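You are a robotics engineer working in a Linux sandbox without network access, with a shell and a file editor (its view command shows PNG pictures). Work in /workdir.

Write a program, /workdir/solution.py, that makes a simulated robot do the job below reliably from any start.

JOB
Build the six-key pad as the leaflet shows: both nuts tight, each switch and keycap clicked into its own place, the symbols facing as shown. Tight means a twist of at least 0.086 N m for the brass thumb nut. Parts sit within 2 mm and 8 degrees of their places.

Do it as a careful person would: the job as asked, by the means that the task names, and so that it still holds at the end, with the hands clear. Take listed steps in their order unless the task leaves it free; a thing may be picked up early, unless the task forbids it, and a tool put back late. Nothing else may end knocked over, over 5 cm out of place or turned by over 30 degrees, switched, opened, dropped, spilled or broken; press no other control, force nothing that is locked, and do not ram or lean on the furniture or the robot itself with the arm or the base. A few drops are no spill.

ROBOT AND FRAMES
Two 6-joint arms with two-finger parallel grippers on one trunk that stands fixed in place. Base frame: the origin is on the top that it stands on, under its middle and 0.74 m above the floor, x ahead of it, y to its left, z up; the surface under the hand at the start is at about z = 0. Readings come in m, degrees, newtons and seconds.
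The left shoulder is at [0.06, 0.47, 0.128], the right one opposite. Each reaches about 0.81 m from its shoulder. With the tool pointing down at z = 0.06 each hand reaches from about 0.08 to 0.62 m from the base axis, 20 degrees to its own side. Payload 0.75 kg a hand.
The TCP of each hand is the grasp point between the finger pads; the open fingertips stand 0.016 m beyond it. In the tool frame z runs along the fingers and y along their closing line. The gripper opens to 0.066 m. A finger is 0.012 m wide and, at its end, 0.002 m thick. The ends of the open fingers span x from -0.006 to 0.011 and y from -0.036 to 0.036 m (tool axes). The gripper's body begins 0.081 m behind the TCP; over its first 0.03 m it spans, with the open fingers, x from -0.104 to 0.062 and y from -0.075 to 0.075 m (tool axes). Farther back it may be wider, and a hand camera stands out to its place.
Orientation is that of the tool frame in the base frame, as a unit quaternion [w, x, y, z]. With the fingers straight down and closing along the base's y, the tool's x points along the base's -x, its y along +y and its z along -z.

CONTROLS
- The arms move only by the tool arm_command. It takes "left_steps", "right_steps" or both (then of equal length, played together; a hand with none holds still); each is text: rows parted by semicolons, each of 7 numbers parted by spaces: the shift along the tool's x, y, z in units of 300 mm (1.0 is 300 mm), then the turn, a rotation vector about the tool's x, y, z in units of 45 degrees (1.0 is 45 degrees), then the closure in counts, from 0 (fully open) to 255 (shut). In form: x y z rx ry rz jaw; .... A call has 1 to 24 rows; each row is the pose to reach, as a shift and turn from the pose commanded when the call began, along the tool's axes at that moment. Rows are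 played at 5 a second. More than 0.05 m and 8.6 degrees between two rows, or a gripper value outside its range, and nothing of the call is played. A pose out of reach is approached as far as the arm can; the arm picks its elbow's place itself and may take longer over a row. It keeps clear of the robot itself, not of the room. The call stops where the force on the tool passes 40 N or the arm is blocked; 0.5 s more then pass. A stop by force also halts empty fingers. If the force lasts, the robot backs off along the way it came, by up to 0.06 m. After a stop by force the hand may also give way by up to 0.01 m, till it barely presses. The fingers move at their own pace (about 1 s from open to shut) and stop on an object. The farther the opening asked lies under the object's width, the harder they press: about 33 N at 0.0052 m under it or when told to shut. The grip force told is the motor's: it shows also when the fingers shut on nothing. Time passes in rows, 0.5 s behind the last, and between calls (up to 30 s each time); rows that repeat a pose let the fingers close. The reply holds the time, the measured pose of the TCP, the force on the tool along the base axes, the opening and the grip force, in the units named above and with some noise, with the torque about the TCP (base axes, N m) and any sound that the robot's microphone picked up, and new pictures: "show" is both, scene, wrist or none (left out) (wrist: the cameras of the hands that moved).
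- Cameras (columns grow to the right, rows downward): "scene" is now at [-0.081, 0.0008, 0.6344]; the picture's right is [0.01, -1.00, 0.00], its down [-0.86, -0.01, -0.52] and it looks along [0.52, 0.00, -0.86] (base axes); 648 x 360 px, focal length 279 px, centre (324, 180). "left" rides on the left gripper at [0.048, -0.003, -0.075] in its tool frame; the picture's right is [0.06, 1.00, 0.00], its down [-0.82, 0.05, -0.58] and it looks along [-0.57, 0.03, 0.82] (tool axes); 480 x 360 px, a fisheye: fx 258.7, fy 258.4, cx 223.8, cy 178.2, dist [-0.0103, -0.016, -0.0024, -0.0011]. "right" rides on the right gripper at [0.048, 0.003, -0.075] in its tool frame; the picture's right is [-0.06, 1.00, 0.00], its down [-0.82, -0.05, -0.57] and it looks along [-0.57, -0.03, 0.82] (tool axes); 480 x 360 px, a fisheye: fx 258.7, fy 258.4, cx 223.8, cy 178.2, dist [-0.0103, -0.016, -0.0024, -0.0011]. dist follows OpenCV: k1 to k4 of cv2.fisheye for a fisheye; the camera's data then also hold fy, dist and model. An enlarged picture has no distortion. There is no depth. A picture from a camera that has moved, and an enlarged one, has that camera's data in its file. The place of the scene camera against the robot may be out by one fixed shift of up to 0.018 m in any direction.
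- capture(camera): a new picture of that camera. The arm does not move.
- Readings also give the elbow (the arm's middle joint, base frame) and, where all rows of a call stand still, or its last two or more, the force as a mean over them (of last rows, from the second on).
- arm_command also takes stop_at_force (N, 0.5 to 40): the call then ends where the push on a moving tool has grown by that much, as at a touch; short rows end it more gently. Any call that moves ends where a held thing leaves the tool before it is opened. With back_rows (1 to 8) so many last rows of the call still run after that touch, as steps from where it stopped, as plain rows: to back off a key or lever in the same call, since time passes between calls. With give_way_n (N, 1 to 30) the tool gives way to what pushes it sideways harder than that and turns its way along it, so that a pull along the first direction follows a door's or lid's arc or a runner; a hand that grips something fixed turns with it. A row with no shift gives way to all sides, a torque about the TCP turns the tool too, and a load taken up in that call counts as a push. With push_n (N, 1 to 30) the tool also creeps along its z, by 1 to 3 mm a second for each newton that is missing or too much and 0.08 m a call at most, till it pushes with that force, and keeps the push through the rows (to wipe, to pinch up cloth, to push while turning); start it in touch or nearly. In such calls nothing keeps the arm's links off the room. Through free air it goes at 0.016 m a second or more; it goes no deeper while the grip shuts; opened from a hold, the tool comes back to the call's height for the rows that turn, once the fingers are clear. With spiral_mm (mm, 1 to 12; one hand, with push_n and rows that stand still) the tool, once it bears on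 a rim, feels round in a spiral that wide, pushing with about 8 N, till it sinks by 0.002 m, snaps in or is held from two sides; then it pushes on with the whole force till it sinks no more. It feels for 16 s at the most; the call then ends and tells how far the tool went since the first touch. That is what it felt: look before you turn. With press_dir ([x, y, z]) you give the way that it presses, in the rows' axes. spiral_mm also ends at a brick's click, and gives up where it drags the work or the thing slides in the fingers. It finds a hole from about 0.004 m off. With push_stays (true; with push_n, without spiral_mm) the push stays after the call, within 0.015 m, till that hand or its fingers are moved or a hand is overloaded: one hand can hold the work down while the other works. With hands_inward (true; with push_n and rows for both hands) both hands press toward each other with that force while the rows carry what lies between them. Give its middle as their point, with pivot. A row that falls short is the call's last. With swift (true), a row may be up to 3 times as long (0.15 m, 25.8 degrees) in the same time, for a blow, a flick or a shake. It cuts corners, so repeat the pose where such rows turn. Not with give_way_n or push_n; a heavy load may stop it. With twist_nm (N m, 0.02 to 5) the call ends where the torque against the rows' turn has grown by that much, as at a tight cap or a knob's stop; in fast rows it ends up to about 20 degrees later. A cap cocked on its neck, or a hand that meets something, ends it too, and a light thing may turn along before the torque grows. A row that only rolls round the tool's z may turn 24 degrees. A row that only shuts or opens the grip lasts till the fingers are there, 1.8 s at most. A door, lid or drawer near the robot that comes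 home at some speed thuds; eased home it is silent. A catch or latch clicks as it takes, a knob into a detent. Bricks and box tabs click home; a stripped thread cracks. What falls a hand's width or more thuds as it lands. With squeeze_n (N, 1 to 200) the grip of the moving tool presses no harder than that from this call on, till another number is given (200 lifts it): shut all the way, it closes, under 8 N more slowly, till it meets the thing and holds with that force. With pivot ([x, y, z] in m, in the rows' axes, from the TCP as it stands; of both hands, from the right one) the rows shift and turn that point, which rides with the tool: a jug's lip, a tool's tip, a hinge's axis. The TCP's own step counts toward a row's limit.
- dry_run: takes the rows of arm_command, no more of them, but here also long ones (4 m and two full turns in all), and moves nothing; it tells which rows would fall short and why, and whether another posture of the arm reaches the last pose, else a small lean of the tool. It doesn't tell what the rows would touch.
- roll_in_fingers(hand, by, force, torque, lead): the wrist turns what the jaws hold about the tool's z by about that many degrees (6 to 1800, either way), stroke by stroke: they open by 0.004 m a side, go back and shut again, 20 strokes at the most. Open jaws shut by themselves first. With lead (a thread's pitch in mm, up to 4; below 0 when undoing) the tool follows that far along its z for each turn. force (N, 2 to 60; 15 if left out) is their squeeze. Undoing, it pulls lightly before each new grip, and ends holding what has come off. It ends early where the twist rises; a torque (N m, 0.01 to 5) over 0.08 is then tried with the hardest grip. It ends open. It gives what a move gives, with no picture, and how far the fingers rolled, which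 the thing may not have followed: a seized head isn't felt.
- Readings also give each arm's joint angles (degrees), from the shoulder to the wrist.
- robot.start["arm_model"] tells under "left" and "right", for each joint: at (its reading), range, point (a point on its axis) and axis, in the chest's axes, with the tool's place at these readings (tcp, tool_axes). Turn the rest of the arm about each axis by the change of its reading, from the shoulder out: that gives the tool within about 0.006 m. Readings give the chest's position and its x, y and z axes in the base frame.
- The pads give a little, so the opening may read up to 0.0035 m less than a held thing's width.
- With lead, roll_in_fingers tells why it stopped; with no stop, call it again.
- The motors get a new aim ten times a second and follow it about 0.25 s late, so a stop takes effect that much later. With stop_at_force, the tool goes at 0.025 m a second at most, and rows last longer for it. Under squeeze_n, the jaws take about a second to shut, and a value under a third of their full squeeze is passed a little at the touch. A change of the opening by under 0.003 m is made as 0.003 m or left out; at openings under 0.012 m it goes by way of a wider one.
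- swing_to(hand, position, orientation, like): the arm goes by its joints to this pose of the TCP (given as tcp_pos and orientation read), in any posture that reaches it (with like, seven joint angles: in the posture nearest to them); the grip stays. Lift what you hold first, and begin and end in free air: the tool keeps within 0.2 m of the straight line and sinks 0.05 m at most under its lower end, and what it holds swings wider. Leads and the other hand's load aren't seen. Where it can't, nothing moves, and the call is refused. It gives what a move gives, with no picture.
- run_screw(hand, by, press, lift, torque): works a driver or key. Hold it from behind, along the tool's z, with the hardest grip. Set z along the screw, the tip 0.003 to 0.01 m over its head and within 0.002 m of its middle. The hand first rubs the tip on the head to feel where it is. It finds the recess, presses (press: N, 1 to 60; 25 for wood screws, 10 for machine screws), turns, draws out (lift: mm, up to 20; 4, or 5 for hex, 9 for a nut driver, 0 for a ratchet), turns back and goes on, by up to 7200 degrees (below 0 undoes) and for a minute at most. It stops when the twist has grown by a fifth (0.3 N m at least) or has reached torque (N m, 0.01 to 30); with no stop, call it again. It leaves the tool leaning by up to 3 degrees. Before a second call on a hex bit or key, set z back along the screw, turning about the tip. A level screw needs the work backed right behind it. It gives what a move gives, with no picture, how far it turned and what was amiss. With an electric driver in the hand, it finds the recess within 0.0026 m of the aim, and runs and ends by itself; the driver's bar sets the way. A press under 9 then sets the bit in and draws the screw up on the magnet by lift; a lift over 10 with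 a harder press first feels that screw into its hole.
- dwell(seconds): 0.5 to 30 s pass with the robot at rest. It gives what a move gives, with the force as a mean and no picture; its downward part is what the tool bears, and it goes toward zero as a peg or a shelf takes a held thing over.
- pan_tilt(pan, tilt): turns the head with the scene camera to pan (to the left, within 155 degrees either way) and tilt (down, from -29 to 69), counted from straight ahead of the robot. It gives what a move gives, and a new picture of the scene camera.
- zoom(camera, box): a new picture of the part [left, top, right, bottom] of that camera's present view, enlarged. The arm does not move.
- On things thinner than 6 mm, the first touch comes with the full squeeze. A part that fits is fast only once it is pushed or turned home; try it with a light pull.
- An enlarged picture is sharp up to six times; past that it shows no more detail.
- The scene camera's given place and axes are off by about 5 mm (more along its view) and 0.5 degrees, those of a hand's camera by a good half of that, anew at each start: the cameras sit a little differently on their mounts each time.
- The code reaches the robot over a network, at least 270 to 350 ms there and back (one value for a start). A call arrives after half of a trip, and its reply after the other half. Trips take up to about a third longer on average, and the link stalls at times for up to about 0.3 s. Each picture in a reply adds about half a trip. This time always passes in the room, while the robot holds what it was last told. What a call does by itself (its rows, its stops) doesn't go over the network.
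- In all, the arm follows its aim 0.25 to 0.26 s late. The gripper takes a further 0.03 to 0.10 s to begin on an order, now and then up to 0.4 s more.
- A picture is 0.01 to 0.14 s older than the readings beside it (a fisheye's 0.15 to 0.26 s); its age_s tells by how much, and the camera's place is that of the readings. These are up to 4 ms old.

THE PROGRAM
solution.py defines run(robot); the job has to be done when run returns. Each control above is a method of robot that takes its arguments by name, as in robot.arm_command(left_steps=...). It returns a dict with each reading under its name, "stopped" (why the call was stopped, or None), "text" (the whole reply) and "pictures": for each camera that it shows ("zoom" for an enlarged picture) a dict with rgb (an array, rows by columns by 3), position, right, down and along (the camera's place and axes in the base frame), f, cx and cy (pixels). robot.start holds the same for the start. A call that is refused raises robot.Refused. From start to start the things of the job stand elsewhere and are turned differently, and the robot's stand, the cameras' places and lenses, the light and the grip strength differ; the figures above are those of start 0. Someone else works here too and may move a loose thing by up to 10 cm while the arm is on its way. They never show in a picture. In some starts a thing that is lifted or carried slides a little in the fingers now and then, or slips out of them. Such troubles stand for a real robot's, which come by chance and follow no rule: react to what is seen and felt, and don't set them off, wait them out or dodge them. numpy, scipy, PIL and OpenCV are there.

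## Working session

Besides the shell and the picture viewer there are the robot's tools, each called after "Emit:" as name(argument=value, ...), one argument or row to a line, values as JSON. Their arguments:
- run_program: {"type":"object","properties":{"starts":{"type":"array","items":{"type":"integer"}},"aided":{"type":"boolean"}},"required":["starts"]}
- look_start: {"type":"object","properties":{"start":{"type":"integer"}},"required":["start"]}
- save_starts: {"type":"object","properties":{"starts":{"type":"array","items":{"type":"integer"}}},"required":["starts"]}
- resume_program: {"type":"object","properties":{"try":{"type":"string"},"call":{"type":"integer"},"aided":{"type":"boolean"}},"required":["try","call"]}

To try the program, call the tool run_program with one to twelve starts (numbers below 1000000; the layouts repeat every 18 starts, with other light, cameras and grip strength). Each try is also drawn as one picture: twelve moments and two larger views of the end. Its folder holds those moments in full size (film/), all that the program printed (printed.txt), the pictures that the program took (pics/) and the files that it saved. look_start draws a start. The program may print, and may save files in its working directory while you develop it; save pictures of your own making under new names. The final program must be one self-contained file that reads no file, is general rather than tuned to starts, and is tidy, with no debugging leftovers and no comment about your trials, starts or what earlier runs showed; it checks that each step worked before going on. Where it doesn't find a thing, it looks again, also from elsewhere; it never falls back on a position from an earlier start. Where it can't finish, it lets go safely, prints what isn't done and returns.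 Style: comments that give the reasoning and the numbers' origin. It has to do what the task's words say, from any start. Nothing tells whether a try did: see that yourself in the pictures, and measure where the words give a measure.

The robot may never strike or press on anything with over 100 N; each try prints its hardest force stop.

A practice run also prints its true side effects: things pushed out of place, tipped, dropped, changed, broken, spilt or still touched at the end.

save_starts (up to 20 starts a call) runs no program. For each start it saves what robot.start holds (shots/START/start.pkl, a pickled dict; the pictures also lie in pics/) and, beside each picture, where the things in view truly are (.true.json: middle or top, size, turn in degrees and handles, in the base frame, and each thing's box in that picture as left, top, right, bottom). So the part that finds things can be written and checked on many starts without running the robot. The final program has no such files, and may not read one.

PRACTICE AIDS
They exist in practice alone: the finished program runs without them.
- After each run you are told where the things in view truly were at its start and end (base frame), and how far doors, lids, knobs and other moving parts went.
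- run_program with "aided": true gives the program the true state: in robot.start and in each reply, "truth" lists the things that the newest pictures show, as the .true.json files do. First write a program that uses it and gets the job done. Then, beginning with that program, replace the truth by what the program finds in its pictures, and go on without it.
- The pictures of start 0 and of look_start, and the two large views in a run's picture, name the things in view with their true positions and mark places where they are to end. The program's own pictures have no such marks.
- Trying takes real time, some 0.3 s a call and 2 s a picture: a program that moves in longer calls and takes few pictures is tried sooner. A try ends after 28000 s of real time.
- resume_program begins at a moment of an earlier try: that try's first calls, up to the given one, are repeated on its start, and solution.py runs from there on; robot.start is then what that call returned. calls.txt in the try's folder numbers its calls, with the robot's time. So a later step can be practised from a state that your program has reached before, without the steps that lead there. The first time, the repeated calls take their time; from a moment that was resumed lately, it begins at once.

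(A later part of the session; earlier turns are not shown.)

```bash
cd /workdir; cat src/j_skills.py src/k_job.py
```

```text
from i_sight import *


# ---------------------------------------------------------------- taking, laying down and mounting parts

TWIST = 0.12            # N m: well over the 0.086 asked for, and under the 0.22 at which the pads slip
NUT_GAP = 26.0          # mm: the open jaws pass round a nut with 4 mm to spare


def pinch(grasp, part):
    """From BACK over a part: looks once more from close by, goes round it and shuts the jaws."""
    hand = grasp.hand
    hand.glide(part.pose @ grasp.tool @ shift(z=-0.014))
    sight_loose(hand, part, 4 * MM)
    goal = part.pose @ grasp.tool
    hand.glide(goal @ shift(z=-2 * MM), 5 * MM)
    hand.settle(goal, 0.7 * MM, 0.5 * MM)
    if distance(hand.pose, goal) > 2.5 * MM:
        raise Trouble("the fingers do not get round it")
    close_on(hand, part, inverse(grasp.tool), grasp.width)


def close_on(hand, part, grasp, width):
    hand.grip(part.squeeze)
    if not part.width - 4 < hand.gap < width + 2.5:      # the pads give by up to 3.5 mm
        raise Trouble(f"the jaws shut to {hand.gap:.1f} mm")
    hand.held, hand.grasp = part, grasp


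def let_go(hand, gap):
    """Eases off any push, and opens."""
    hand.held.pose = hand.pose @ hand.grasp
    hand.glide(hand.pose)
    hand.open(gap)


def put_down(hand, T):
    """Lays the held part down at pose T, from 0.6 mm over the table."""
    part = hand.held
    hand.travel(shift(z=0.02) @ T @ inverse(hand.grasp))
    with suppress(Trouble):     # unseen, it is taken to sit as it did
        sight_held(hand)
    goal = shift(z=0.6 * MM) @ T @ inverse(hand.grasp)
    hand.glide(shift(z=2.5 * MM) @ goal, 5 * MM)
    hand.settle(goal, 3 * MM, 0.6 * MM, apply(hand.grasp, Piece.marks), tries=3)
    part.pose = shift(*apply(hand.pose, hand.grasp[:3, 3])[:2] - T[:2, 3]) @ T
    hand.open(hand.gap + 10)
    hand.glide(hand.pose @ shift(z=-BACK))


def free_roll(hand, nut, goal):
    """The widest range of the hand's spin at a pose in which its bracket meets nothing."""
    q = hand.joints(goal)
    widest = run = []
    for spin in range(-165, 166, 10) if q is not None else ():
        free = hand.clearance([hand.chain.tool(np.r_[q[:5], spin * hand.sense])], NUT_GAP, nut)[0] > 1.5 * MM
        run = run + [spin] if free else []
        widest = max(widest, run, key=len)
    if len(widest) < 8:
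        raise Trouble("there is no room to turn it")
    return widest[0], widest[-1], q[5] * hand.sense


def insert(hand, seat):
    """Brings the held part over a seat (in the pad's frame), and lowers it till it has gone in."""
    part, pad = hand.held, hand.room.base.pose

    def over(height):
        return shift(z=height) @ pad @ seat @ inverse(hand.grasp)

    if isinstance(part, Nut):       # the first stroke is to be a whole one
        first, _, spin = free_roll(hand, part, over(0))
        seat = seat @ turn("z", spin - first)
    hand.travel(over(part.entry + 0.012))
    pad = sight_both(hand)
    for _ in range(5):
        hand.anchor()
        hand.glide(over(part.entry + 4 * MM), 4 * MM)
        pad = sight_both(hand)
        hand.settle(over(part.entry + 1.2 * MM), 0.33 * MM, 0.6 * MM, apply(hand.grasp, part.marks), tries=10)
        hand.glide(over(part.landing), MM)
        if isinstance(part, Piece):
            hand.press(over(part.landing), 3, 6, 6)
        pad = sight_both(hand)
        if isinstance(part, Switch) and not is_in(hand, pad) and part.standing(part.pose, pad)[1] < part.landing:
            # Its hole leaves 0.15 mm a side, which is finer than the arm: it feels its way in.
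            hand.hold(2, may_stop=True, push_n=18, spiral_mm=2)
            pad = sight_both(hand)
        if is_in(hand, pad):
            return pad
    raise Trouble("it does not go in")


def is_in(hand, pad):
    return hand.held.fast or hand.held.sits(hand.held.pose, pad, hand.held.caught)


def lower_board(hand, pad):
    """Lowers the held board along the studs, to where it can be let go."""
    board = hand.held
    height = release_height(board, inverse(hand.grasp), hand.gap)
    goal = shift(z=height + 0.6 * MM) @ pad @ board.seat @ inverse(hand.grasp)
    hand.glide(shift(z=MM) @ goal, 2 * MM)
    hand.settle(goal, 0.45 * MM, 0.5 * MM, apply(hand.grasp, board.marks), tries=5)
    if height < 0.5 * MM:       # a board can hang on a stud
        hand.press(shift(z=-height - 0.6 * MM) @ goal, 2, 5, 5)


def line_up(grasp, plate):
    """From BACK over the loose plate: shifts it till its holes lie over those of the circuit board.

    Each board has play on the studs, but a switch has to pass through both: its pin has 0.35 mm
    to spare in the one and its body 0.15 mm in the other.
    """
    hand, keys = grasp.hand, rect(95, 0, 0) * MM
    for spare in (0.4, 0.45, 0.55, 0.7):
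        move, holes = sight_layers(hand), apply(plate.pose, keys)
        if np.linalg.norm(apply(move, holes) - holes, axis=1).max() < spare * MM:
            return
        pinch(grasp, plate)
        goal = shift(z=0.8 * MM) @ sight_layers(hand) @ hand.pose
        hand.glide(shift(z=0.8 * MM) @ hand.pose)
        hand.settle(goal, 0.3 * MM, 0.4 * MM, apply(hand.grasp, keys), tries=10)
        hand.open(grasp.opening)
        hand.lift(0.025)


def click_home(hand):
    """Presses harder and harder till it clicks; the robot itself stops at 40 N."""
    start = hand.pose
    for force in range(10, 39, 4):
        # The part slides in the fingers, so each push counts from the height that has been reached.
        sunk = start[2, 3] - hand.pose[2, 3]
        if hand.held.fast or sunk > 6 * MM or hand.press(shift(z=-sunk) @ start, force - 2, force, force, may_stop=True):
            break


def stroke(hand, degrees, step, twist):
    """Turns the held nut by up to so many degrees; tells whether the twist ended that."""
    # Pressed down, the base stays put; left free, it turns along at about 0.08 N m.
    hand.press(hand.pose, 6, 12, 12)
    calls = int(np.ceil(degrees / 110))
    for _ in range(calls):
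        stopped = hand.roll(degrees / calls, step, twist_nm=twist, may_stop=True)
        if stopped and "torque" not in stopped:
            raise Trouble(stopped)
        if stopped:
            return True
    return False


def regrip(hand, spin, aside):
    """Lets the nut go, turns back to `spin` and takes it again, `aside` of the pads' middle. Returns its height."""
    nut = hand.held
    let_go(hand, NUT_GAP)
    hand.anchor()
    hand.roll(spin - hand.spin)
    pad = sight_seated(hand, nut)
    if not nut.sits(nut.pose, pad, nut.caught):
        raise Trouble("it has come off its stud")
    nut.pose = shift(*nut.pose[:3, 3]) @ turn("z", bearing(-hand.pose[:3, 0]))
    tool = shift(aside, 0, nut.tips) @ DOWN
    if distance(hand.pose, nut.pose @ tool) > 8 * MM:
        raise Trouble("the pad has slid away")
    hand.settle(nut.pose @ tool, 0.55 * MM, 0.8 * MM)
    close_on(hand, nut, inverse(tool), nut.width)
    return nut.standing(nut.pose, pad)[1]


def tighten(hand, pad, until):
    """Runs the held nut down, some seven turns, till it is under the height `until` or else tight.

    For the long strokes it has to sit on the wrist's axis, near the pads' rear edge, where a hard
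    twist would squeeze it out. So these end at half the twist, and a short one from the pads'
    middle finishes it. A stop comes a quarter of a second late, hence the slow rows near the end.
    """
    nut = hand.held
    first, last, _ = free_roll(hand, nut, hand.pose)
    height, finishing = nut.standing(nut.pose, pad)[1], 0
    for _ in range(40):
        if height < until:
            return False
        if finishing:
            finishing -= 1
            if stroke(hand, 45, 2, TWIST) and height < nut.home:
                return True
        elif stroke(hand, last - hand.spin, 5 if height < 1.3 * MM else 15, TWIST / 2) and height < 3 * MM:
            finishing = 3 if height < 1.3 * MM else 1
        height = regrip(hand, first, 0 if finishing else -TIPS[0, 3])
    raise Trouble("it does not get tight")


def fasten(hand, pad, loosely):
    """Drives home the held part that has gone in, and lets it go. A nut may be left `loosely`, 2 mm up."""
    part = hand.held
    if isinstance(part, Board):
        lower_board(hand, pad)
    elif isinstance(part, Nut):
        part.fast = tighten(hand, pad, 2.6 * MM if loosely else -np.inf)
    else:
        click_home(hand)
    let_go(hand, hand.gap + 9)
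    hand.lift(0.025)


def is_home(part, pad):
    """A board only has to lie in its place; a piece has to be fast there, too."""
    if isinstance(part, Board):
        return part.sits(part.pose, pad, part.home)
    seat = pad @ part.seat
    return part.fast and distance(part.pose, seat) < 2.5 * MM and angle(part.like(part.pose, seat), seat) < 15
from j_skills import *


# ---------------------------------------------------------------- the job

TRIES = 7       # so often a part may go wrong before the job is given up
LEANS = [(yaw, pitch, 0) for pitch in (-15, 0, 20) for yaw in (0, -40, 40, -90, 90, -140, 140)]


class Job:
    def __init__(self, robot):
        self.robot, self.room, self.head = robot, Room(robot.start), Head(robot)
        self.hands = [Hand(robot, side, self.room) for side in ("left", "right")]
        self.lay = 0.0      # the tilt at which the part in hand lay
        self.line_ups = 3   # tries that are left to line the boards up

    def park(self, but=None):
        for hand in self.hands:
            if hand is not but:
                hand.park()

    def go(self, hand, goal, opening):
        """Only one hand is over the work at a time."""
        self.park(but=hand)
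        hand.opening = opening
        hand.travel(goal)

    def go_and_see(self, point, span):
        """Takes the nearer hand to where its camera sees a point from `span` away, or a little farther."""
        for hand in sorted(self.hands, key=lambda hand: np.linalg.norm(hand.shoulder - point)):
            for goal in vantages(hand, point, LEANS, ((span, 0.65), (span + 0.04, 0.65)), 0.012):
                self.go(hand, goal, FULL_GAP)
                return hand
        raise Trouble("no hand gets to see the place")

    # ---- finding things

    def prepare(self):
        """Calibrates the cameras and arms on the base, and finds all things."""
        for pan, tilt_down in ((0, 62), (8, 58), (-8, 58)):
            try:
                self.robot.pan_tilt(pan=pan, tilt=tilt_down)
                self.park()
                sightings = find_landmarks(self.head.view(), self.room, self.head)
                for hand in self.hands:
                    hand.find_fingers()
                    sight_landmark(hand, sightings)
                    hand.park()
                landmark = self.room.base.pose
                self.survey(tumbled=False)
                base = self.room.base.pose
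                if base is None or distance(base, landmark) > 2 * MM or angle(base, landmark) > 1:
                    raise Trouble("the base was moved while the arms were calibrated on it")
                self.room.base.pose = landmark
                return
            except Trouble as trouble:
                print(f"Looking again: {trouble}.")
                for part in self.room.parts:
                    part.pose = None
        raise Trouble("the cameras do not show the work")

    def survey(self, tumbled=True):
        """With the arms out of the way, checks where everything is."""
        self.park()
        room, view = self.room, self.head.view()
        find_leaflet(view, room)
        for board in room.parts[:2]:
            board.heading = board.heading if board.pose is None else board.pose
        pad = room.base.pose
        riders = [] if pad is None else [part for part in room.parts if part.by_seat(pad)]
        if pad is not None:
            room.base.pose = find_again(view, room, room.base)
        if room.base.pose is None:
            room.base.pose = find_flat(view, room, room.base, room.pad())
        for part in riders:
            part.pose = None if room.base.pose is None else room.base.pose @ inverse(pad) @ part.pose
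        for thing in room.things(room.robot, room.leaflet, room.base):
            if not thing.mounted:
                thing.pose = find_again(view, room, thing)
        find_missing(view, room, tumbled)

    def hunt(self, thing):
        """Looks for a missing thing with the scene camera, and with the hands' at its seat and all over the table."""
        self.survey()
        if thing.pose is None and thing in self.room.parts and self.room.base.pose is not None:
            try:
                sight_seated(self.go_and_see(apply(self.room.base.pose, thing.seat[:3, 3]), 0.13), thing)
            except Trouble:
                thing.pose = None
        places = [(x, y * side, 0) for side in (1, -1) for x, y in
                  ((0.2, 0.08), (0.38, 0.08), (0.38, 0.26), (0.5, 0.3), (0.38, 0.44), (0.2, 0.26), (0.03, 0.26), (0.03, 0.09))]
        for place in np.array(places):
            if thing.pose is not None:
                return
            with suppress(Trouble):
                hand = self.go_and_see(place, 0.24)
                view = top_view(hand.look([place], 0.15))
                fingers = Thing("fingers", finger_screen(hand.gap))
                fingers.pose = hand.pose
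                view.blind = cover(view, [fingers], 4)
                find_missing(view, self.room, tumbled=True)
        if thing.pose is None:
            raise Trouble(f"no camera shows the {thing.name}")

    # ---- building

    def approach(self, part):
        """Chooses a grasp and brings its hand over the part; the close look may change the choice."""
        there = None
        for _ in range(3):
            grasp = choose_grasp(self.hands, part)
            if grasp is None and there is not None:
                break
            if grasp is None:       # the scene camera's millimetres may be all that is missing
                there = self.go_and_see(part.pose[:3, 3], 0.15)
            else:
                goal = part.pose @ grasp.tool @ shift(z=-BACK)
                if there is grasp.hand and distance(there.pose, goal) < 0.018 and angle(there.pose, goal) < 15:
                    there.opening = grasp.opening
                    return grasp
                there = grasp.hand
                self.go(there, goal, grasp.opening)
            before = part.pose
            sight_loose(there, part, 0.01)
        if grasp is None:
            raise Trouble("neither hand can get at it")
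        if angle(before, part.pose) > 15:
            raise Trouble("it shows differently from each side")
        return grasp

    def lay_down(self, hand, roll=False):
        """Puts the held part on the table, as it lay before or rolled one step nearer to upright."""
        part, tilted = hand.held, self.lay
        rest = next_rest(part, tilted) if roll else min(part.rests, key=lambda rest: abs(rest - tilted))
        put_down(hand, choose_spot(self.hands, hand, rest))

    def advance(self, part):
        """Takes a part one step on: to a better place, nearer to upright, or home."""
        for thing in (self.room.base, part):
            if thing.pose is None:
                self.hunt(thing)
        grasp, pad = self.approach(part), self.room.base.pose
        hand, begun = grasp.hand, False
        self.lay = tilt(part.pose)
        if part.by_seat(pad):       # an earlier step has left it there
            pad = sight_pad(hand, part)
            part.mounted = is_home(part, pad)
            if part.mounted:
                return
            begun = isinstance(part, Piece) and grasp.purpose == "seat" and part.sits(part.pose, pad, part.caught)
        part.fast = False
        pinch(grasp, part)
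        if not begun:
            hand.lift(0.025)
            sight_held(hand)
            seat = choose_seat(hand, part, inverse(hand.grasp), hand.gap)[1] if grasp.purpose == "seat" else None
            if seat is None:
                return self.lay_down(hand, grasp.purpose == "roll")
            pad = insert(hand, seat)
        loosely = isinstance(part, Nut) and self.line_ups > 0
        fasten(hand, pad, loosely)
        part.mounted = is_home(part, sight_seated(hand, part))
        if loosely:
            self.line_up()
        elif not part.mounted:
            raise Trouble("it is not home")

    def line_up(self):
        """Starting a nut jolts the loose boards, so they are lined up after that and before it clamps them."""
        self.line_ups -= 1
        plate = self.room.parts[1]
        grasp = best_grasp(self.hands, plate, self.room.base.pose @ plate.seat, "move")
        if grasp is not None:
            self.go(grasp.hand, self.room.base.pose @ plate.seat @ grasp.tool @ shift(z=-BACK), grasp.opening)
            line_up(grasp, plate)
        self.line_ups = 0

    def free_hands(self):
        """After a mishap: lays down what a hand still holds, and backs the fingers out."""
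        for hand in self.hands:
            part = hand.held
            if part is not None:
                part.pose = hand.pose @ hand.grasp
            if part is not None and hand.gap > 8:
                # What is on its stud or has clicked in would take the pad along.
                if not (part.fast or distance(part.pose, self.room.base.pose @ part.seat) < part.caught + MM):
                    with suppress(Trouble):
                        hand.lift(0.025)
                        self.lay_down(hand)
                if hand.held is not None:
                    with suppress(Trouble):
                        hand.glide(shift(z=-hand.pose[2, 3]) @ hand.pose, 5 * MM, stop_at_force=8, may_stop=True)
            if hand.pose[2, 3] < 0.06 or hand.held is not None:
                hand.open(hand.gap + 8)
                with suppress(Trouble):
                    hand.lift(0.03)

    def look_over(self):
        """Checks the mounted parts that no other covers; one that has left its place is to be fitted again."""
        parts, pad = self.room.parts, self.room.base.pose
        covers = parts[1:3] + [None] * 2 + parts[10:] + [None] * 6
        shown = [part for part, above in zip(parts, covers) if part.mounted and not (above and above.by_seat(pad))]
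        if shown:
            hand = self.go_and_see(apply(pad, (0, 0, 0.03)), 0.15)
        for part in shown:
            with suppress(Trouble):
                part.mounted = is_home(part, sight_seated(hand, part))

    def build(self, parts):
        """Fits the parts in their order, till a look over the whole pad finds all of them home."""
        mishaps, steps = Counter(), Counter()
        while not all(part.mounted for part in parts):
            part = next(part for part in parts if not part.mounted)
            steps[part] += 1
            if mishaps[part] >= TRIES or steps[part] > 3 * TRIES:
                raise Trouble(f"the {part.name} cannot be fitted")
            try:
                self.advance(part)
                if all(part.mounted for part in parts):
                    self.look_over()
            except (Trouble, self.robot.Refused) as trouble:
                print(f"The {part.name}: {trouble}.")
                mishaps[part] += 1
                self.free_hands()
                if mishaps[part] % 3 == 0 and isinstance(part, Piece):     # it may not lie as it seemed to
                    part.pose = None
                with suppress(Trouble):
                    self.survey()
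                    if mishaps[part] % 2 == 0 and self.room.base.pose is not None:
                        self.look_over()


def run(robot):
    job = Job(robot)
    try:
        job.prepare()
        job.build(job.room.parts)
    except (Trouble, robot.Refused) as trouble:
        print(f"Giving up: {trouble}.")
    job.free_hands()
    with suppress(Trouble):
        job.park()
    undone = [part.name for part in job.room.parts if not part.mounted]
    print("Not fitted: " + ", ".join(undone) + "." if undone else "The pad is built.")
```

```bash
cd /workdir; cat src/g_hand.py src/h_plan.py
```

```text
from f_survey import *


# ---------------------------------------------------------------- one hand: moving, gripping, looking

FULL_GAP = 66.0                         # mm, at a closure of 0 counts
TIPS = shift(3.4 * MM, 0, 15.8 * MM)    # the fingers' ends, from the TCP
WRIST = 0.215                           # from the fingers' ends back to the wrist's middle
FINGER, GRIPPER = finger_body(), gripper_body()


class Hand:
    """An arm with its gripper and camera.

    The readings come from the motors and are off by millimetres and degrees, so two chains
    are kept: `told` is what the robot believes, `chain` is calibrated with the camera. Poses
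    outside this class are the calibrated ones.
    """

    # How large each error tends to be: joint zeros (degrees), the arm's stand, the fingers.
    ERRORS = np.r_[0.8, 0.7, 0.7, 2.3, 1.0, 3.0, [2.5 * MM] * 3, [0.5 * DEG] * 3,
                   0.5 * MM, 0.5 * MM, 1.2 * MM, [0.3 * DEG] * 3]

    def __init__(self, robot, side, room):
        self.robot, self.side, self.room = robot, side, room
        self.told, self.chain = Chain(robot.start, side), Chain(robot.start, side)
        self.shoulder = self.told.points[1]
        self.sense = np.sign(self.told.axes[5] @ self.told.home[:3, 2])     # of the last joint, to drive a nut down
        self.lens = Picture(robot.start["pictures"][side])
        self.camera = inverse(self.told.home @ TIPS) @ self.lens.pose
        self.chain.flange = TIPS
        self.opening = FULL_GAP
        self.held, self.grasp = None, None      # the part in the fingers, and its pose in the tool's frame
        self.note(robot.start)
        self.order, self.adrift = reading(robot.start, side), True

    def set_errors(self, x):
        self.chain.offsets = x[:6]
        self.chain.mount = shift(*self.shoulder) @ from_vector(x[6:12]) @ shift(*-self.shoulder)
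        self.chain.flange = TIPS @ from_vector(x[12:])

    def viewpoint(self, q):
        return self.chain.tool(q) @ self.camera

    @property
    def pose(self):
        return self.chain.tool(self.q)

    @property
    def spin(self):
        return self.q[5] * self.sense

    def note(self, reply):
        # The joints read to 0.04 degrees and the TCP to 0.1 mm, so the latter refines the former.
        angles = np.array(reply[self.side + "_joint angles"])[JOINTS]
        T, J = self.told.jacobian(angles)
        miss = reply[self.side + "_tcp_pos"] - T[:3, 3]
        self.q = angles + J[:3].T @ np.linalg.solve(J[:3] @ J[:3].T + (0.1 * MM / 0.04) ** 2 * np.eye(3), miss)
        self.gap, self.moved = reply[self.side + "_finger_gap"] / MM, True
        return self.listen(reply)

    def listen(self, reply):
        heard = "".join(line for line in reply["text"].splitlines() if line.startswith("heard"))
        if isinstance(self.held, (Switch, Cap)) and ("snap" in heard or "click" in heard):
            self.held.fast = True
        return reply

    # ---- what is within reach, and what is in the way

    def stretch(self, goal):
        return float(np.linalg.norm(apply(goal, (0, 0, -WRIST)) - self.shoulder))

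    def headroom(self, q):
        return float(np.minimum(q - self.told.limits[:, 0], self.told.limits[:, 1] - q).min())

    def joints(self, goal):
        """Joint angles for a pose, with the elbow up and the wrist bent down, or None."""
        if self.stretch(goal) > 0.603:      # upper arm and forearm together are 0.606 m long
            return None
        toward = apply(goal, (0, 0, -WRIST)) - self.shoulder
        q = np.array([self.told.axes[0, 2] * bearing(toward), 20.0, 55, 0, 100, 0])
        home, _, axes = self.chain.frames(q)
        q[5] = to_vector(goal @ inverse(home))[3:] @ axes[5] / DEG
        q = self.chain.solve(goal, q)
        if q is None:
            return None
        q = wrap(q)
        return q if self.headroom(q) > 3 and q[2] > 12 and q[4] > 15 else None

    def allows(self, goal, gap):
        """Whether the robot would go to a pose, with 3 mm to spare: it gives the arm's own foot a wide berth."""
        inward = (self.shoulder - goal[:3, 3]) * (1, 1, 0)
        if np.linalg.norm(inward) > 0.22:
            return True
        q = self.joints(shift(*unit(inward) * 3 * MM) @ goal)
        return q is not None and "short" not in self.robot.dry_run(**self.rows([self.told.tool(q)], gap))["text"]

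    def clearance(self, poses, gap, *but, load=None):
        """The least room that the gripper, and the points `load` in it, have at these poses.

        Places are less certain far from the fingertips, so the hull grows by 6 % of that distance.
        """
        finger = FINGER + (0, gap / 2 * MM, 0)
        points = np.r_[finger, finger * (1, -1, 1), GRIPPER, np.zeros((0, 3)) if load is None else load]
        radii = -0.06 * points[:, 2].clip(None, 0)
        points, radii = np.r_[points, [(0, 0, -z) for z in (0.15, 0.18, 0.21, 0.23)]], np.r_[radii, [0.05] * 4]
        placed = [apply(T, points) for T in poses]
        # The forearm runs from the wrist toward the elbow, roughly level.
        placed = [np.r_[p, p[-2] + np.outer((0.05, 0.1, 0.15, 0.2), unit((self.shoulder - p[-2]) * (1, 1, 0)))]
                  for p in placed]
        placed, radii = np.concatenate(placed), np.tile(np.r_[radii, [0.045] * 4], len(poses))
        return float((self.room.clearance(placed, *but, limit=0.09) - radii).min()), float((placed[:, 2] - radii).min())

    # ---- moving

    def anchor(self):
        """Rows count from the last order, which a stop leaves unknown: gives a known one again."""
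        if not self.adrift:
            return
        order = self.told.tool(self.q - self.told.slack(self.q)[0])
        x, y, z, w = Rotation.from_matrix(order[:3, :3]).as_quat()
        try:
            self.note(self.robot.swing_to(hand=self.side, position=order[:3, 3].tolist(), orientation=[w, x, y, z]))
        except self.robot.Refused:
            return
        self.order, self.adrift = order, False

    def rows(self, poses, gap):
        """The argument that orders these poses, as the robot counts them, at an opening of `gap` mm."""
        closure = round(255 * (1 - gap / FULL_GAP))
        steps = [to_vector(inverse(self.order) @ T) / ((0.3,) * 3 + (45 * DEG,) * 3) for T in poses]
        return {self.side + "_steps": ";".join(" ".join(f"{v:.6f}" for v in step) + f" {closure}" for step in steps)}

    def play(self, poses, may_stop=False, **options):
        reply = self.note(self.robot.arm_command(**self.rows(poses, self.opening), **options))
        self.order = poses[-1]
        if reply["stopped"] or "push_n" in options or "out of reach" in reply["text"]:
            self.order, self.adrift = reading(reply, self.side), True
        if reply["stopped"] and not may_stop:
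            raise Trouble(reply["stopped"])
        return reply["stopped"]

    def send(self, orders, **options):
        """Plays joint orders as rows, each within a row's limits of 0.05 m and 8.6 degrees."""
        poses, last = [], self.order
        for goal in map(self.told.tool, orders):
            n = int(max(distance(last, goal) / 0.047, angle(last, goal) / 8.3)) + 1
            step = to_vector(inverse(last) @ goal)
            poses += [last @ from_vector(step * i / n) for i in range(1, n + 1)]
            last = goal
        # A row's turn is told from the call's start, so a call keeps under half a turn.
        for i in range(0, len(poses), 21):
            stopped = self.play(poses[i:i + 21], **options)
            if stopped:
                return stopped
        return None

    def follow(self, path, **options):
        """Leads the joints along a path, ordering ahead of it by their sag and friction."""
        orders, last, way = [], self.q, 0
        for q in path:
            sag, friction = self.told.slack(q)
            way, last = np.clip(way + (q - last) / 0.1, -1, 1), q      # friction sets in within 0.1 degrees
            orders.append(q - sag + friction * way)
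        return self.send(orders, **options)

    def line(self, goal, step):
        """The joint path of a straight move, `step` metres a row."""
        start = self.pose
        n = int(max(distance(start, goal) / step, angle(start, goal) / 6)) + 1
        twist, path = to_vector(inverse(start) @ goal), [self.q]
        for i in range(1, n + 1):
            q = self.chain.solve(start @ from_vector(twist * i / n), path[-1])
            if q is None or self.headroom(q) < 0:
                raise Trouble("a straight move leaves the arm's reach")
            path.append(q)
        return path[1:]

    def glide(self, goal, step=0.012, **options):
        return self.follow(self.line(goal, step), **options)

    def raised(self, q, height):
        """Joint angles with the fingertips lifted to a height, drawn inward where the reach asks for it."""
        T = self.chain.tool(q)
        if T[2, 3] >= height:
            return q
        inward = unit((self.shoulder - T[:3, 3]) * (1, 1, 0))
        for back in (0, 0.015, 0.04, -0.03):
            goal = shift(*inward * back + (0, 0, height - T[2, 3])) @ T
            lifted = self.chain.solve(goal, q) if self.stretch(goal) < 0.6 else None
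            if lifted is not None and self.headroom(lifted) > 1 and lifted[4] > 10:
                return lifted
        return q - (0, (height - T[2, 3]) / 0.4 / DEG, 0, 0, 0, 0)

    def routes(self, end):
        """Ways to the joint angles `end` as lists of corners, the shortest first."""
        if distance(self.pose, self.chain.tool(end)) < 0.05:
            yield [end]
        for height in (0.06, 0.085, 0.12):
            yield [self.raised(self.q, height), self.raised(end, height), end]
        # With the arm drawn in to 0.33 m, the gripper can turn clear of the mast and the leaflet.
        for height in (0.06, 0.1):
            start, stop = self.raised(self.q, height), self.raised(end, height)
            yield [start, np.array([start[0], -4, 92, 0, 92, start[5]]), np.array([stop[0], -4, 92, 0, 92, stop[5]]), stop, end]

    def travel(self, goal, margin=0.012):
        """Goes to a pose by the first way that keeps `margin` from all things, or the roomiest."""
        end = self.joints(goal)
        if end is None:
            raise Trouble("a pose is out of reach")
        load = None if self.held is None else apply(self.grasp, self.held.shape.samples(6 * MM))
        gap = max(self.gap, self.opening)

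        def room(path):
            return min(self.clearance([self.chain.tool(q) for q in path], gap, self.held, load=load))

        enough, best = min(margin, room([self.q]), room([end])) - MM, (-1.0, None)
        for corners in self.routes(end):
            path, fine = [], []
            for a, b in zip([self.q] + corners, corners):
                span = distance(self.chain.tool(a), self.chain.tool(b)) / 0.035
                n = int(max(span, angle(self.chain.tool(a), self.chain.tool(b)) / 8, np.abs(b - a).max() / 7)) + 1
                # The arm is two rows late, so a corner is held that long.
                path += list(np.linspace(a, b, n + 1)[1:]) + [b] * 2 * bool(np.abs(b - a).max() > 0.5)
                fine += list(np.linspace(a, b, 2 * n + 1)[1:])
            best = max(best, (room(fine), path), key=lambda way: way[0])
            if best[0] >= enough:
                break
        if best[0] < min(enough, 2 * MM) - MM:
            raise Trouble("there is no free way")
        self.anchor()
        self.follow(best[1])

    def lift(self, metres):
        self.follow(np.linspace(self.q, self.raised(self.q, self.pose[2, 3] + metres), 5)[1:])

    def park(self):
        """Beside the work, where the arm hides nothing from the scene camera."""
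        goal = shift(0.3, 0.96 * self.shoulder[1], 0.19) @ DOWN
        if distance(self.pose, goal) > 0.03:
            self.travel(goal)

    def settle(self, goal, across, upright, points=Piece.marks, tries=8):
        """Corrects the pose till the given points of the tool are within these distances of their places.

        The joints stick and slip by some 0.2 degrees, so each try lands anew, about 0.6 mm off.
        The fewer tries are left, the less choosy it pays to be.
        """
        self.anchor()
        for ease in np.linspace(1, 1.5, tries) ** 2:
            self.rest()
            miss = (apply(goal, points) - apply(self.pose, points)) / ease
            if np.linalg.norm(miss[:, :2], axis=1).max() < across and abs(miss[:, 2].mean()) < upright:
                return
            self.glide(goal)

    def press(self, goal, *newtons, **options):
        """Bears straight down at `goal` with each force for a row.

        The soft joints are springs: each is ordered ahead by what its share of the force bends it.
        An order that simply lies deeper would also shove sideways, by half as much.
        """
        q = self.chain.solve(goal, self.q)
        if q is None:
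            raise Trouble("a pose is out of reach")
        sag, friction = self.told.slack(q)
        levers = -self.chain.jacobian(q)[1][2] / DEG * (0, 1, 1, 0, 0, 0)
        return self.send([q - sag + (friction * np.sign(levers) + GIVE * levers * force) * (force > 0)
                          for force in newtons], **options)

    def hold(self, rows=1, **options):
        """Repeats the last order, as while the fingers move."""
        return self.play([self.order] * rows, **options)

    def roll(self, degrees, step=23.0, **options):
        """Turns the wrist's last joint alone, so that the rest of the arm stays put."""
        n = int(abs(degrees) / step) + 1
        for rows in np.array_split(np.arange(n), max((n - 1) // 24, abs(degrees) // 170) + 1):
            stopped = self.play([self.order @ turn("z", degrees / n * (i + 1)) for i in range(len(rows))], **options)
            if stopped:
                return stopped
        return None

    def open(self, gap):
        self.opening, self.held = min(gap, FULL_GAP), None
        self.hold(may_stop=True)

    def grip(self, newtons):
        self.opening = 0.0
        self.hold(squeeze_n=newtons)

    # ---- looking

    def rest(self):
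        """Lets the arm come to a stand: it creeps on for a moment after a move."""
        if self.moved:
            self.note(self.robot.dwell(seconds=0.5))
        self.moved = False

    def look(self, points, margin):
        """An enlarged picture of the points and `margin` around them (sharp up to six times: 80 pixels)."""
        self.rest()
        viewpoint = self.viewpoint(self.q)
        seen = apply(inverse(viewpoint), points)
        pixels, size = self.lens.pixels(seen), np.array([self.lens.width, self.lens.height])
        low, high = pixels.min(0).clip(0, size), pixels.max(0).clip(0, size)
        half = np.clip((high - low).max() / 2 + margin * self.lens.focal[0] / np.linalg.norm(seen.mean(0)), 40, 150)
        middle = np.clip((low + high) / 2, half + 1, size - half - 1)
        reply = self.listen(self.robot.zoom(camera=self.side, box=np.r_[middle - half, middle + half].tolist()))
        picture = Picture(reply["pictures"]["zoom"])
        picture.pose = viewpoint
        return picture

    def look_wide(self):
        self.rest()
        picture = Picture(self.listen(self.robot.capture(camera=self.side))["pictures"][self.side])
        picture.pose = self.viewpoint(self.q)
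        return picture

    def screen(self, point, radius, *but):
        """What may hide something within `radius` of a point: the fingers, their load and other things."""
        screen = self.room.screen(point, radius, self.held, *but).add(finger_screen(self.gap), self.pose, edges=False)
        if self.held is not None and self.held not in but:
            screen.add(self.held.shape, self.pose @ self.grasp, edges=False)
        return screen

    def find_fingers(self):
        """The camera sits about 3 mm off its given place; the fingers' outline shows where."""
        guesses = [shift(*self.camera[:3, 2] * depth * MM) for depth in range(-8, 9, 2)]
        for gap in (FULL_GAP, 45, 25):
            self.open(gap)
            fingers = finger_shape(self.gap)
            picture = self.look(apply(self.pose, fingers.edges[:, :3]), 0.02)
            picture.pose = self.camera
            fit = search(picture, fingers, guesses, 10 * MM, 0.6 * MM, lambda _, T: near(3 * MM, 0.3)(np.eye(4), T))
            if fit.share > 0.75:
                self.camera = inverse(fit.pose) @ self.camera
                return
        raise Trouble(f"the {self.side} camera does not show the fingers")
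from g_hand import *


# ---------------------------------------------------------------- choosing grasps and places

BACK = 0.03             # the hand comes in along its fingers from this far
UPRIGHT = 45            # a part that tilts less than this can be taken as it is to be seated


class Grasp:
    """A way for a hand to hold a part: the tool's pose in the part's frame, and widths in mm."""

    def __init__(self, hand, purpose, tool, width, opening, cost):
        self.hand, self.purpose, self.tool = hand, purpose, tool
        self.width, self.opening, self.cost = width, opening, cost


def next_rest(part, tilted):
    """The pose, one step nearer to upright, to lay a piece down in."""
    return max((rest for rest in part.rests if rest < tilted - 20), default=0.0)


def board_holds(board, T):
    for (x, y, yaw, width), (i, z), lean in product(board.places, enumerate(board.depths), (0, 12, -12, 24, -24)):
        place = shift(x * MM, y * MM) @ turn("z", yaw)
        # Where a board leans across the jaws, the hand goes along with only two thirds of that.
        slope = np.arcsin((T @ place)[2, 1]) / DEG
        for roll, flip in product((0,) if abs(slope) < 10 else (0, -slope / 3), (0, 180)):
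            depth = z + 2 * abs(np.sin(lean * DEG)) - width / 2 * abs(np.tan(roll * DEG))
            yield ((x / 35) ** 2 + (y / 20) ** 2 + (lean / 12) ** 2 + i * 0.7 + abs(roll) / 4, width,
                   place @ shift(z=depth * MM) @ turn("x", roll) @ turn("y", lean) @ turn("z", flip) @ DOWN)


def piece_holds(piece, T, purpose):
    """To "seat" a piece, the fingers lie along its axis. To "move" it, they come from above.

    To "roll" it over, they lean toward its top, so that leaning the other way stands it up.
    """
    round_ = isinstance(piece, Nut)
    first = bearing(T[2, :2]) if round_ and tilt(T) > UPRIGHT else 0
    for yaw in first + np.arange(0, 360, 30 if round_ and abs(T[2, 2]) > 0.7 else 90):
        facing = turn("z", yaw)
        up = (T @ facing)[2, :3]
        if abs(up[1]) > 0.35:
            continue
        tilted = np.arctan2(-up[0], up[2]) / DEG
        level = facing @ shift(*piece.middle) @ turn("y", -tilted)
        if purpose == "seat":
            # A nut sits on the axis of the wrist's roll, and the others in the middle of the pads.
            aside, leans = (-TIPS[0, 3], (0,)) if round_ else (0, (0, 10, -10, 20, -20))
            for lean in leans:
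                tips = shift(aside, 0, piece.tips + 5 * MM * abs(np.sin(lean * DEG)))
                yield (lean / 8) ** 2, piece.width, facing @ tips @ turn("y", lean) @ DOWN
        elif purpose == "roll":
            for lean in np.copysign((42, 37, 32), tilted):
                # The camera's side of the gripper can go lower than the bracket's.
                after = lean - tilted + np.copysign(next_rest(piece, abs(tilted)), tilted)
                yield ((lean + after + 12) / 12) ** 2, piece.width, level @ turn("y", lean) @ DOWN @ shift(z=2 * MM)
        else:
            for lean in (0, 12, -12, 24, -24, 36, -36):
                # Close by the arm's foot the hand can hardly turn, and may have to take a piece by its corners.
                for askew in (0,) if round_ else (0, 15, -15, 28, -28):
                    yield ((lean / 20) ** 2 + abs(askew) / 2.5, piece.width * (1 + abs(askew) / 75),
                           level @ turn("z", askew) @ turn("y", lean) @ DOWN @ shift(z=2 * MM))
                if isinstance(piece, Switch) and 80 < abs(tilted) < 120:
                    # Close by a wall, it can still be had between its stem and its pin, 18.7 mm apart.
                    yield 6 + (lean / 20) ** 2, 18.7, (shift(z=0.9 * MM) @ level @ turn("z", 90) @ turn("y", lean)
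                                                       @ DOWN @ shift(z=4.5 * MM))


def holds(part, T, purpose):
    """Ways to hold a part at pose T, the simplest first: a cost, the width and the tool's pose in its frame."""
    found = board_holds(part, T) if isinstance(part, Board) else piece_holds(part, T, purpose)
    return sorted(found, key=lambda hold: hold[0])


def strain(hand, goal, gap, part, way=None):
    """How awkward a tool pose is: about 0 for an easy one, and infinite where it can't be had.

    The hand comes along its fingers, or straight down by `way` metres.
    """
    before = goal @ shift(z=-BACK) if way is None else shift(z=way) @ goal
    if max(hand.stretch(goal), hand.stretch(before)) > 0.602:
        return np.inf
    room, height = hand.clearance([goal, pose(goal[:3, :3], (goal[:3, 3] + before[:3, 3]) / 2), before], gap, part)
    if room < 0.4 * MM or height < -0.3 * MM:
        return np.inf
    q = hand.joints(goal)
    if q is None or hand.joints(before) is None:
        return np.inf
    excess = np.array([(hand.stretch(goal) - 0.53) / 0.028, (40 - q[4]) / 10, abs(q[3]) / 70, abs(q[5]) / 250,
                       (10 - hand.headroom(q)) / 4, (4 * MM - room) / (1.8 * MM), (0.6 * MM - height) / MM])
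    return float((excess.clip(0) ** 2).sum())


def release_height(part, tool, width):
    """Fingertips that reach far under a board have to let it go higher up on the studs."""
    if not isinstance(part, Board):
        return 0.0
    return max(0.0, (part.depths[0] - 1) * MM - apply(tool, rect(11, width, 0) * MM)[:, 2].min())


def choose_seat(hand, part, tool, width):
    """The strain at the least awkward of a part's like-looking seats, and that seat in the pad's frame."""
    best, height = (np.inf, None), release_height(part, tool, width)
    if height > part.landing:
        return best
    for yaw in np.linspace(0, 360, 1 if isinstance(part, Board) else min(part.turns, 12), endpoint=False):
        seat = part.seat @ turn("z", yaw)
        # On switches and caps the jaws close across the row, where there is room.
        if isinstance(part, (Board, Nut)) or abs((seat @ tool)[1, 1]) > 0.7:
            cost = strain(hand, shift(z=height) @ hand.room.base.pose @ seat @ tool, width + 8, part, part.entry + 0.012)
            best = min(best, (cost, seat), key=lambda found: found[0])
    return best


def best_grasp(hands, part, T, purpose, limit=np.inf):
    """The least costly grasp of a part at pose T, or None."""
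    low = apply(T, part.shape.corners)[:, 2].min()
    if low < 1.5 * MM:      # it lies on the table, whatever the cameras make of its height
        T = shift(z=-low) @ T
    best = None
    for cost, width, tool in holds(part, T, purpose):
        for hand in hands:
            for spare in (12, 8, 5):        # mm by which the jaws open wider than the part
                total = cost + (12 - spare) / 5
                if total >= limit:
                    break
                total += strain(hand, T @ tool, width + spare, part)
                if total < limit and purpose == "seat":
                    total += choose_seat(hand, part, tool, width)[0]
                if total < limit:
                    if not hand.allows(T @ tool, width + spare):
                        break
                    best, limit = Grasp(hand, purpose, tool, width, width + spare, total), total
    return best


def seating_costs(hands, part):
    """For each hand, the least that seating a part costs it, however well the part lies."""
    return {hand: min(cost + choose_seat(hand, part, tool, width)[0]
                      for cost, width, tool in holds(part, np.eye(4), "seat")[:24]) for hand in hands}


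def next_grasp(hands, part, T, limit=np.inf):
    """The grasp that takes a part at pose T a step on toward its seat, or None."""
    return best_grasp(hands, part, T, "seat" if tilt(T) < UPRIGHT else "roll", limit)


def choose_grasp(hands, part):
    """Takes a part a step on if that is easy enough, and else moves it to a better place first."""
    least = min(seating_costs(hands, part).values())
    if least == np.inf:
        raise Trouble("neither hand can reach its seat")
    onward = next_grasp(hands, part, part.pose)
    if onward is not None and part.by_seat(hands[0].room.base.pose):
        return onward
    # What it is worth to save a move, in units of strain; a thin board is hard to get up again.
    worth = (10 if isinstance(part, Board) else 4) + least * (tilt(part.pose) < UPRIGHT)
    limit = np.inf if onward is None else onward.cost - worth
    return best_grasp(hands, part, part.pose, "move", limit) or onward


def free_spots(hand, taker, part):
    """Bare places on the table that both hands reach, the best first."""
    xs, ys = np.meshgrid(np.arange(0.06, 0.47, 0.01), np.arange(-0.3, 0.301, 0.01))
    points = np.c_[xs.ravel(), ys.ravel(), np.full(xs.size, 2 * MM)]
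    room = hand.room.clearance(points, part, limit=0.06)
    costs = ((0.06 - room) / 0.02) ** 2 + np.linalg.norm(points - hand.pose[:3, 3], axis=1) / 0.25
    for arm in (hand, taker):
        reach = np.linalg.norm(points - arm.shoulder, axis=1)
        costs += ((reach - 0.53).clip(0) / 0.028) ** 2 + ((0.36 - reach).clip(0) / 0.05) ** 2
    costs[room < 0.02] = np.inf
    while costs.min() < 30:
        best = points[costs.argmin()]
        yield best
        costs[np.linalg.norm(points - best, axis=1) < 0.025] = np.inf


def choose_spot(hands, hand, rest):
    """A pose on the table, tilted by `rest`, for the part in the hand, from which the next step is easy."""
    part, tool = hand.held, inverse(hand.grasp)
    seating = seating_costs(hands, part)
    taker = min(hands, key=lambda other: seating[other] - (other is hand))
    # Of the sides that it can lie on, the one that leaves the hand most nearly upright.
    first = -bearing(tool[:2, 1]) if isinstance(part, Nut) else 0
    laid = min((part.lying(0, 0, 0, rest) @ turn("z", first + yaw) for yaw in range(0, 360, 90)),
               key=lambda T: (T @ tool)[2, 2])
    # Fingertips that reach under the part touch the table first.
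    laid = shift(z=max(0, -apply(laid @ tool, rect(11, hand.gap + 14, 0) * MM)[:, 2].min())) @ laid
    best, limit, outline = None, np.inf, part.shape.samples(8 * MM)
    for tried, spot in enumerate(islice(free_spots(hand, taker, part), 40)):
        for yaw in range(0, 360, 15 if isinstance(part, Board) else 30):
            T = shift(*spot[:2]) @ turn("z", yaw) @ laid
            room = hand.room.clearance(apply(T, outline), part).min()
            cost = tried * 0.2 + (max(0, 0.014 - room) / 0.005) ** 2 if room > 4 * MM else np.inf
            if cost < limit:
                cost += strain(hand, T @ tool, hand.gap + 10, part, 0.02)
            if cost < limit:
                onward = next_grasp([taker], part, T, min(limit - cost, 15 + seating[taker]))
                cost += 50 if onward is None else onward.cost
            if cost < limit:
                best, limit = T, cost
        if limit < tried * 0.5 + 1 + seating[taker] * (rest < UPRIGHT):
            break
    if best is None:
        raise Trouble("there is no place to put it down")
    return best
```

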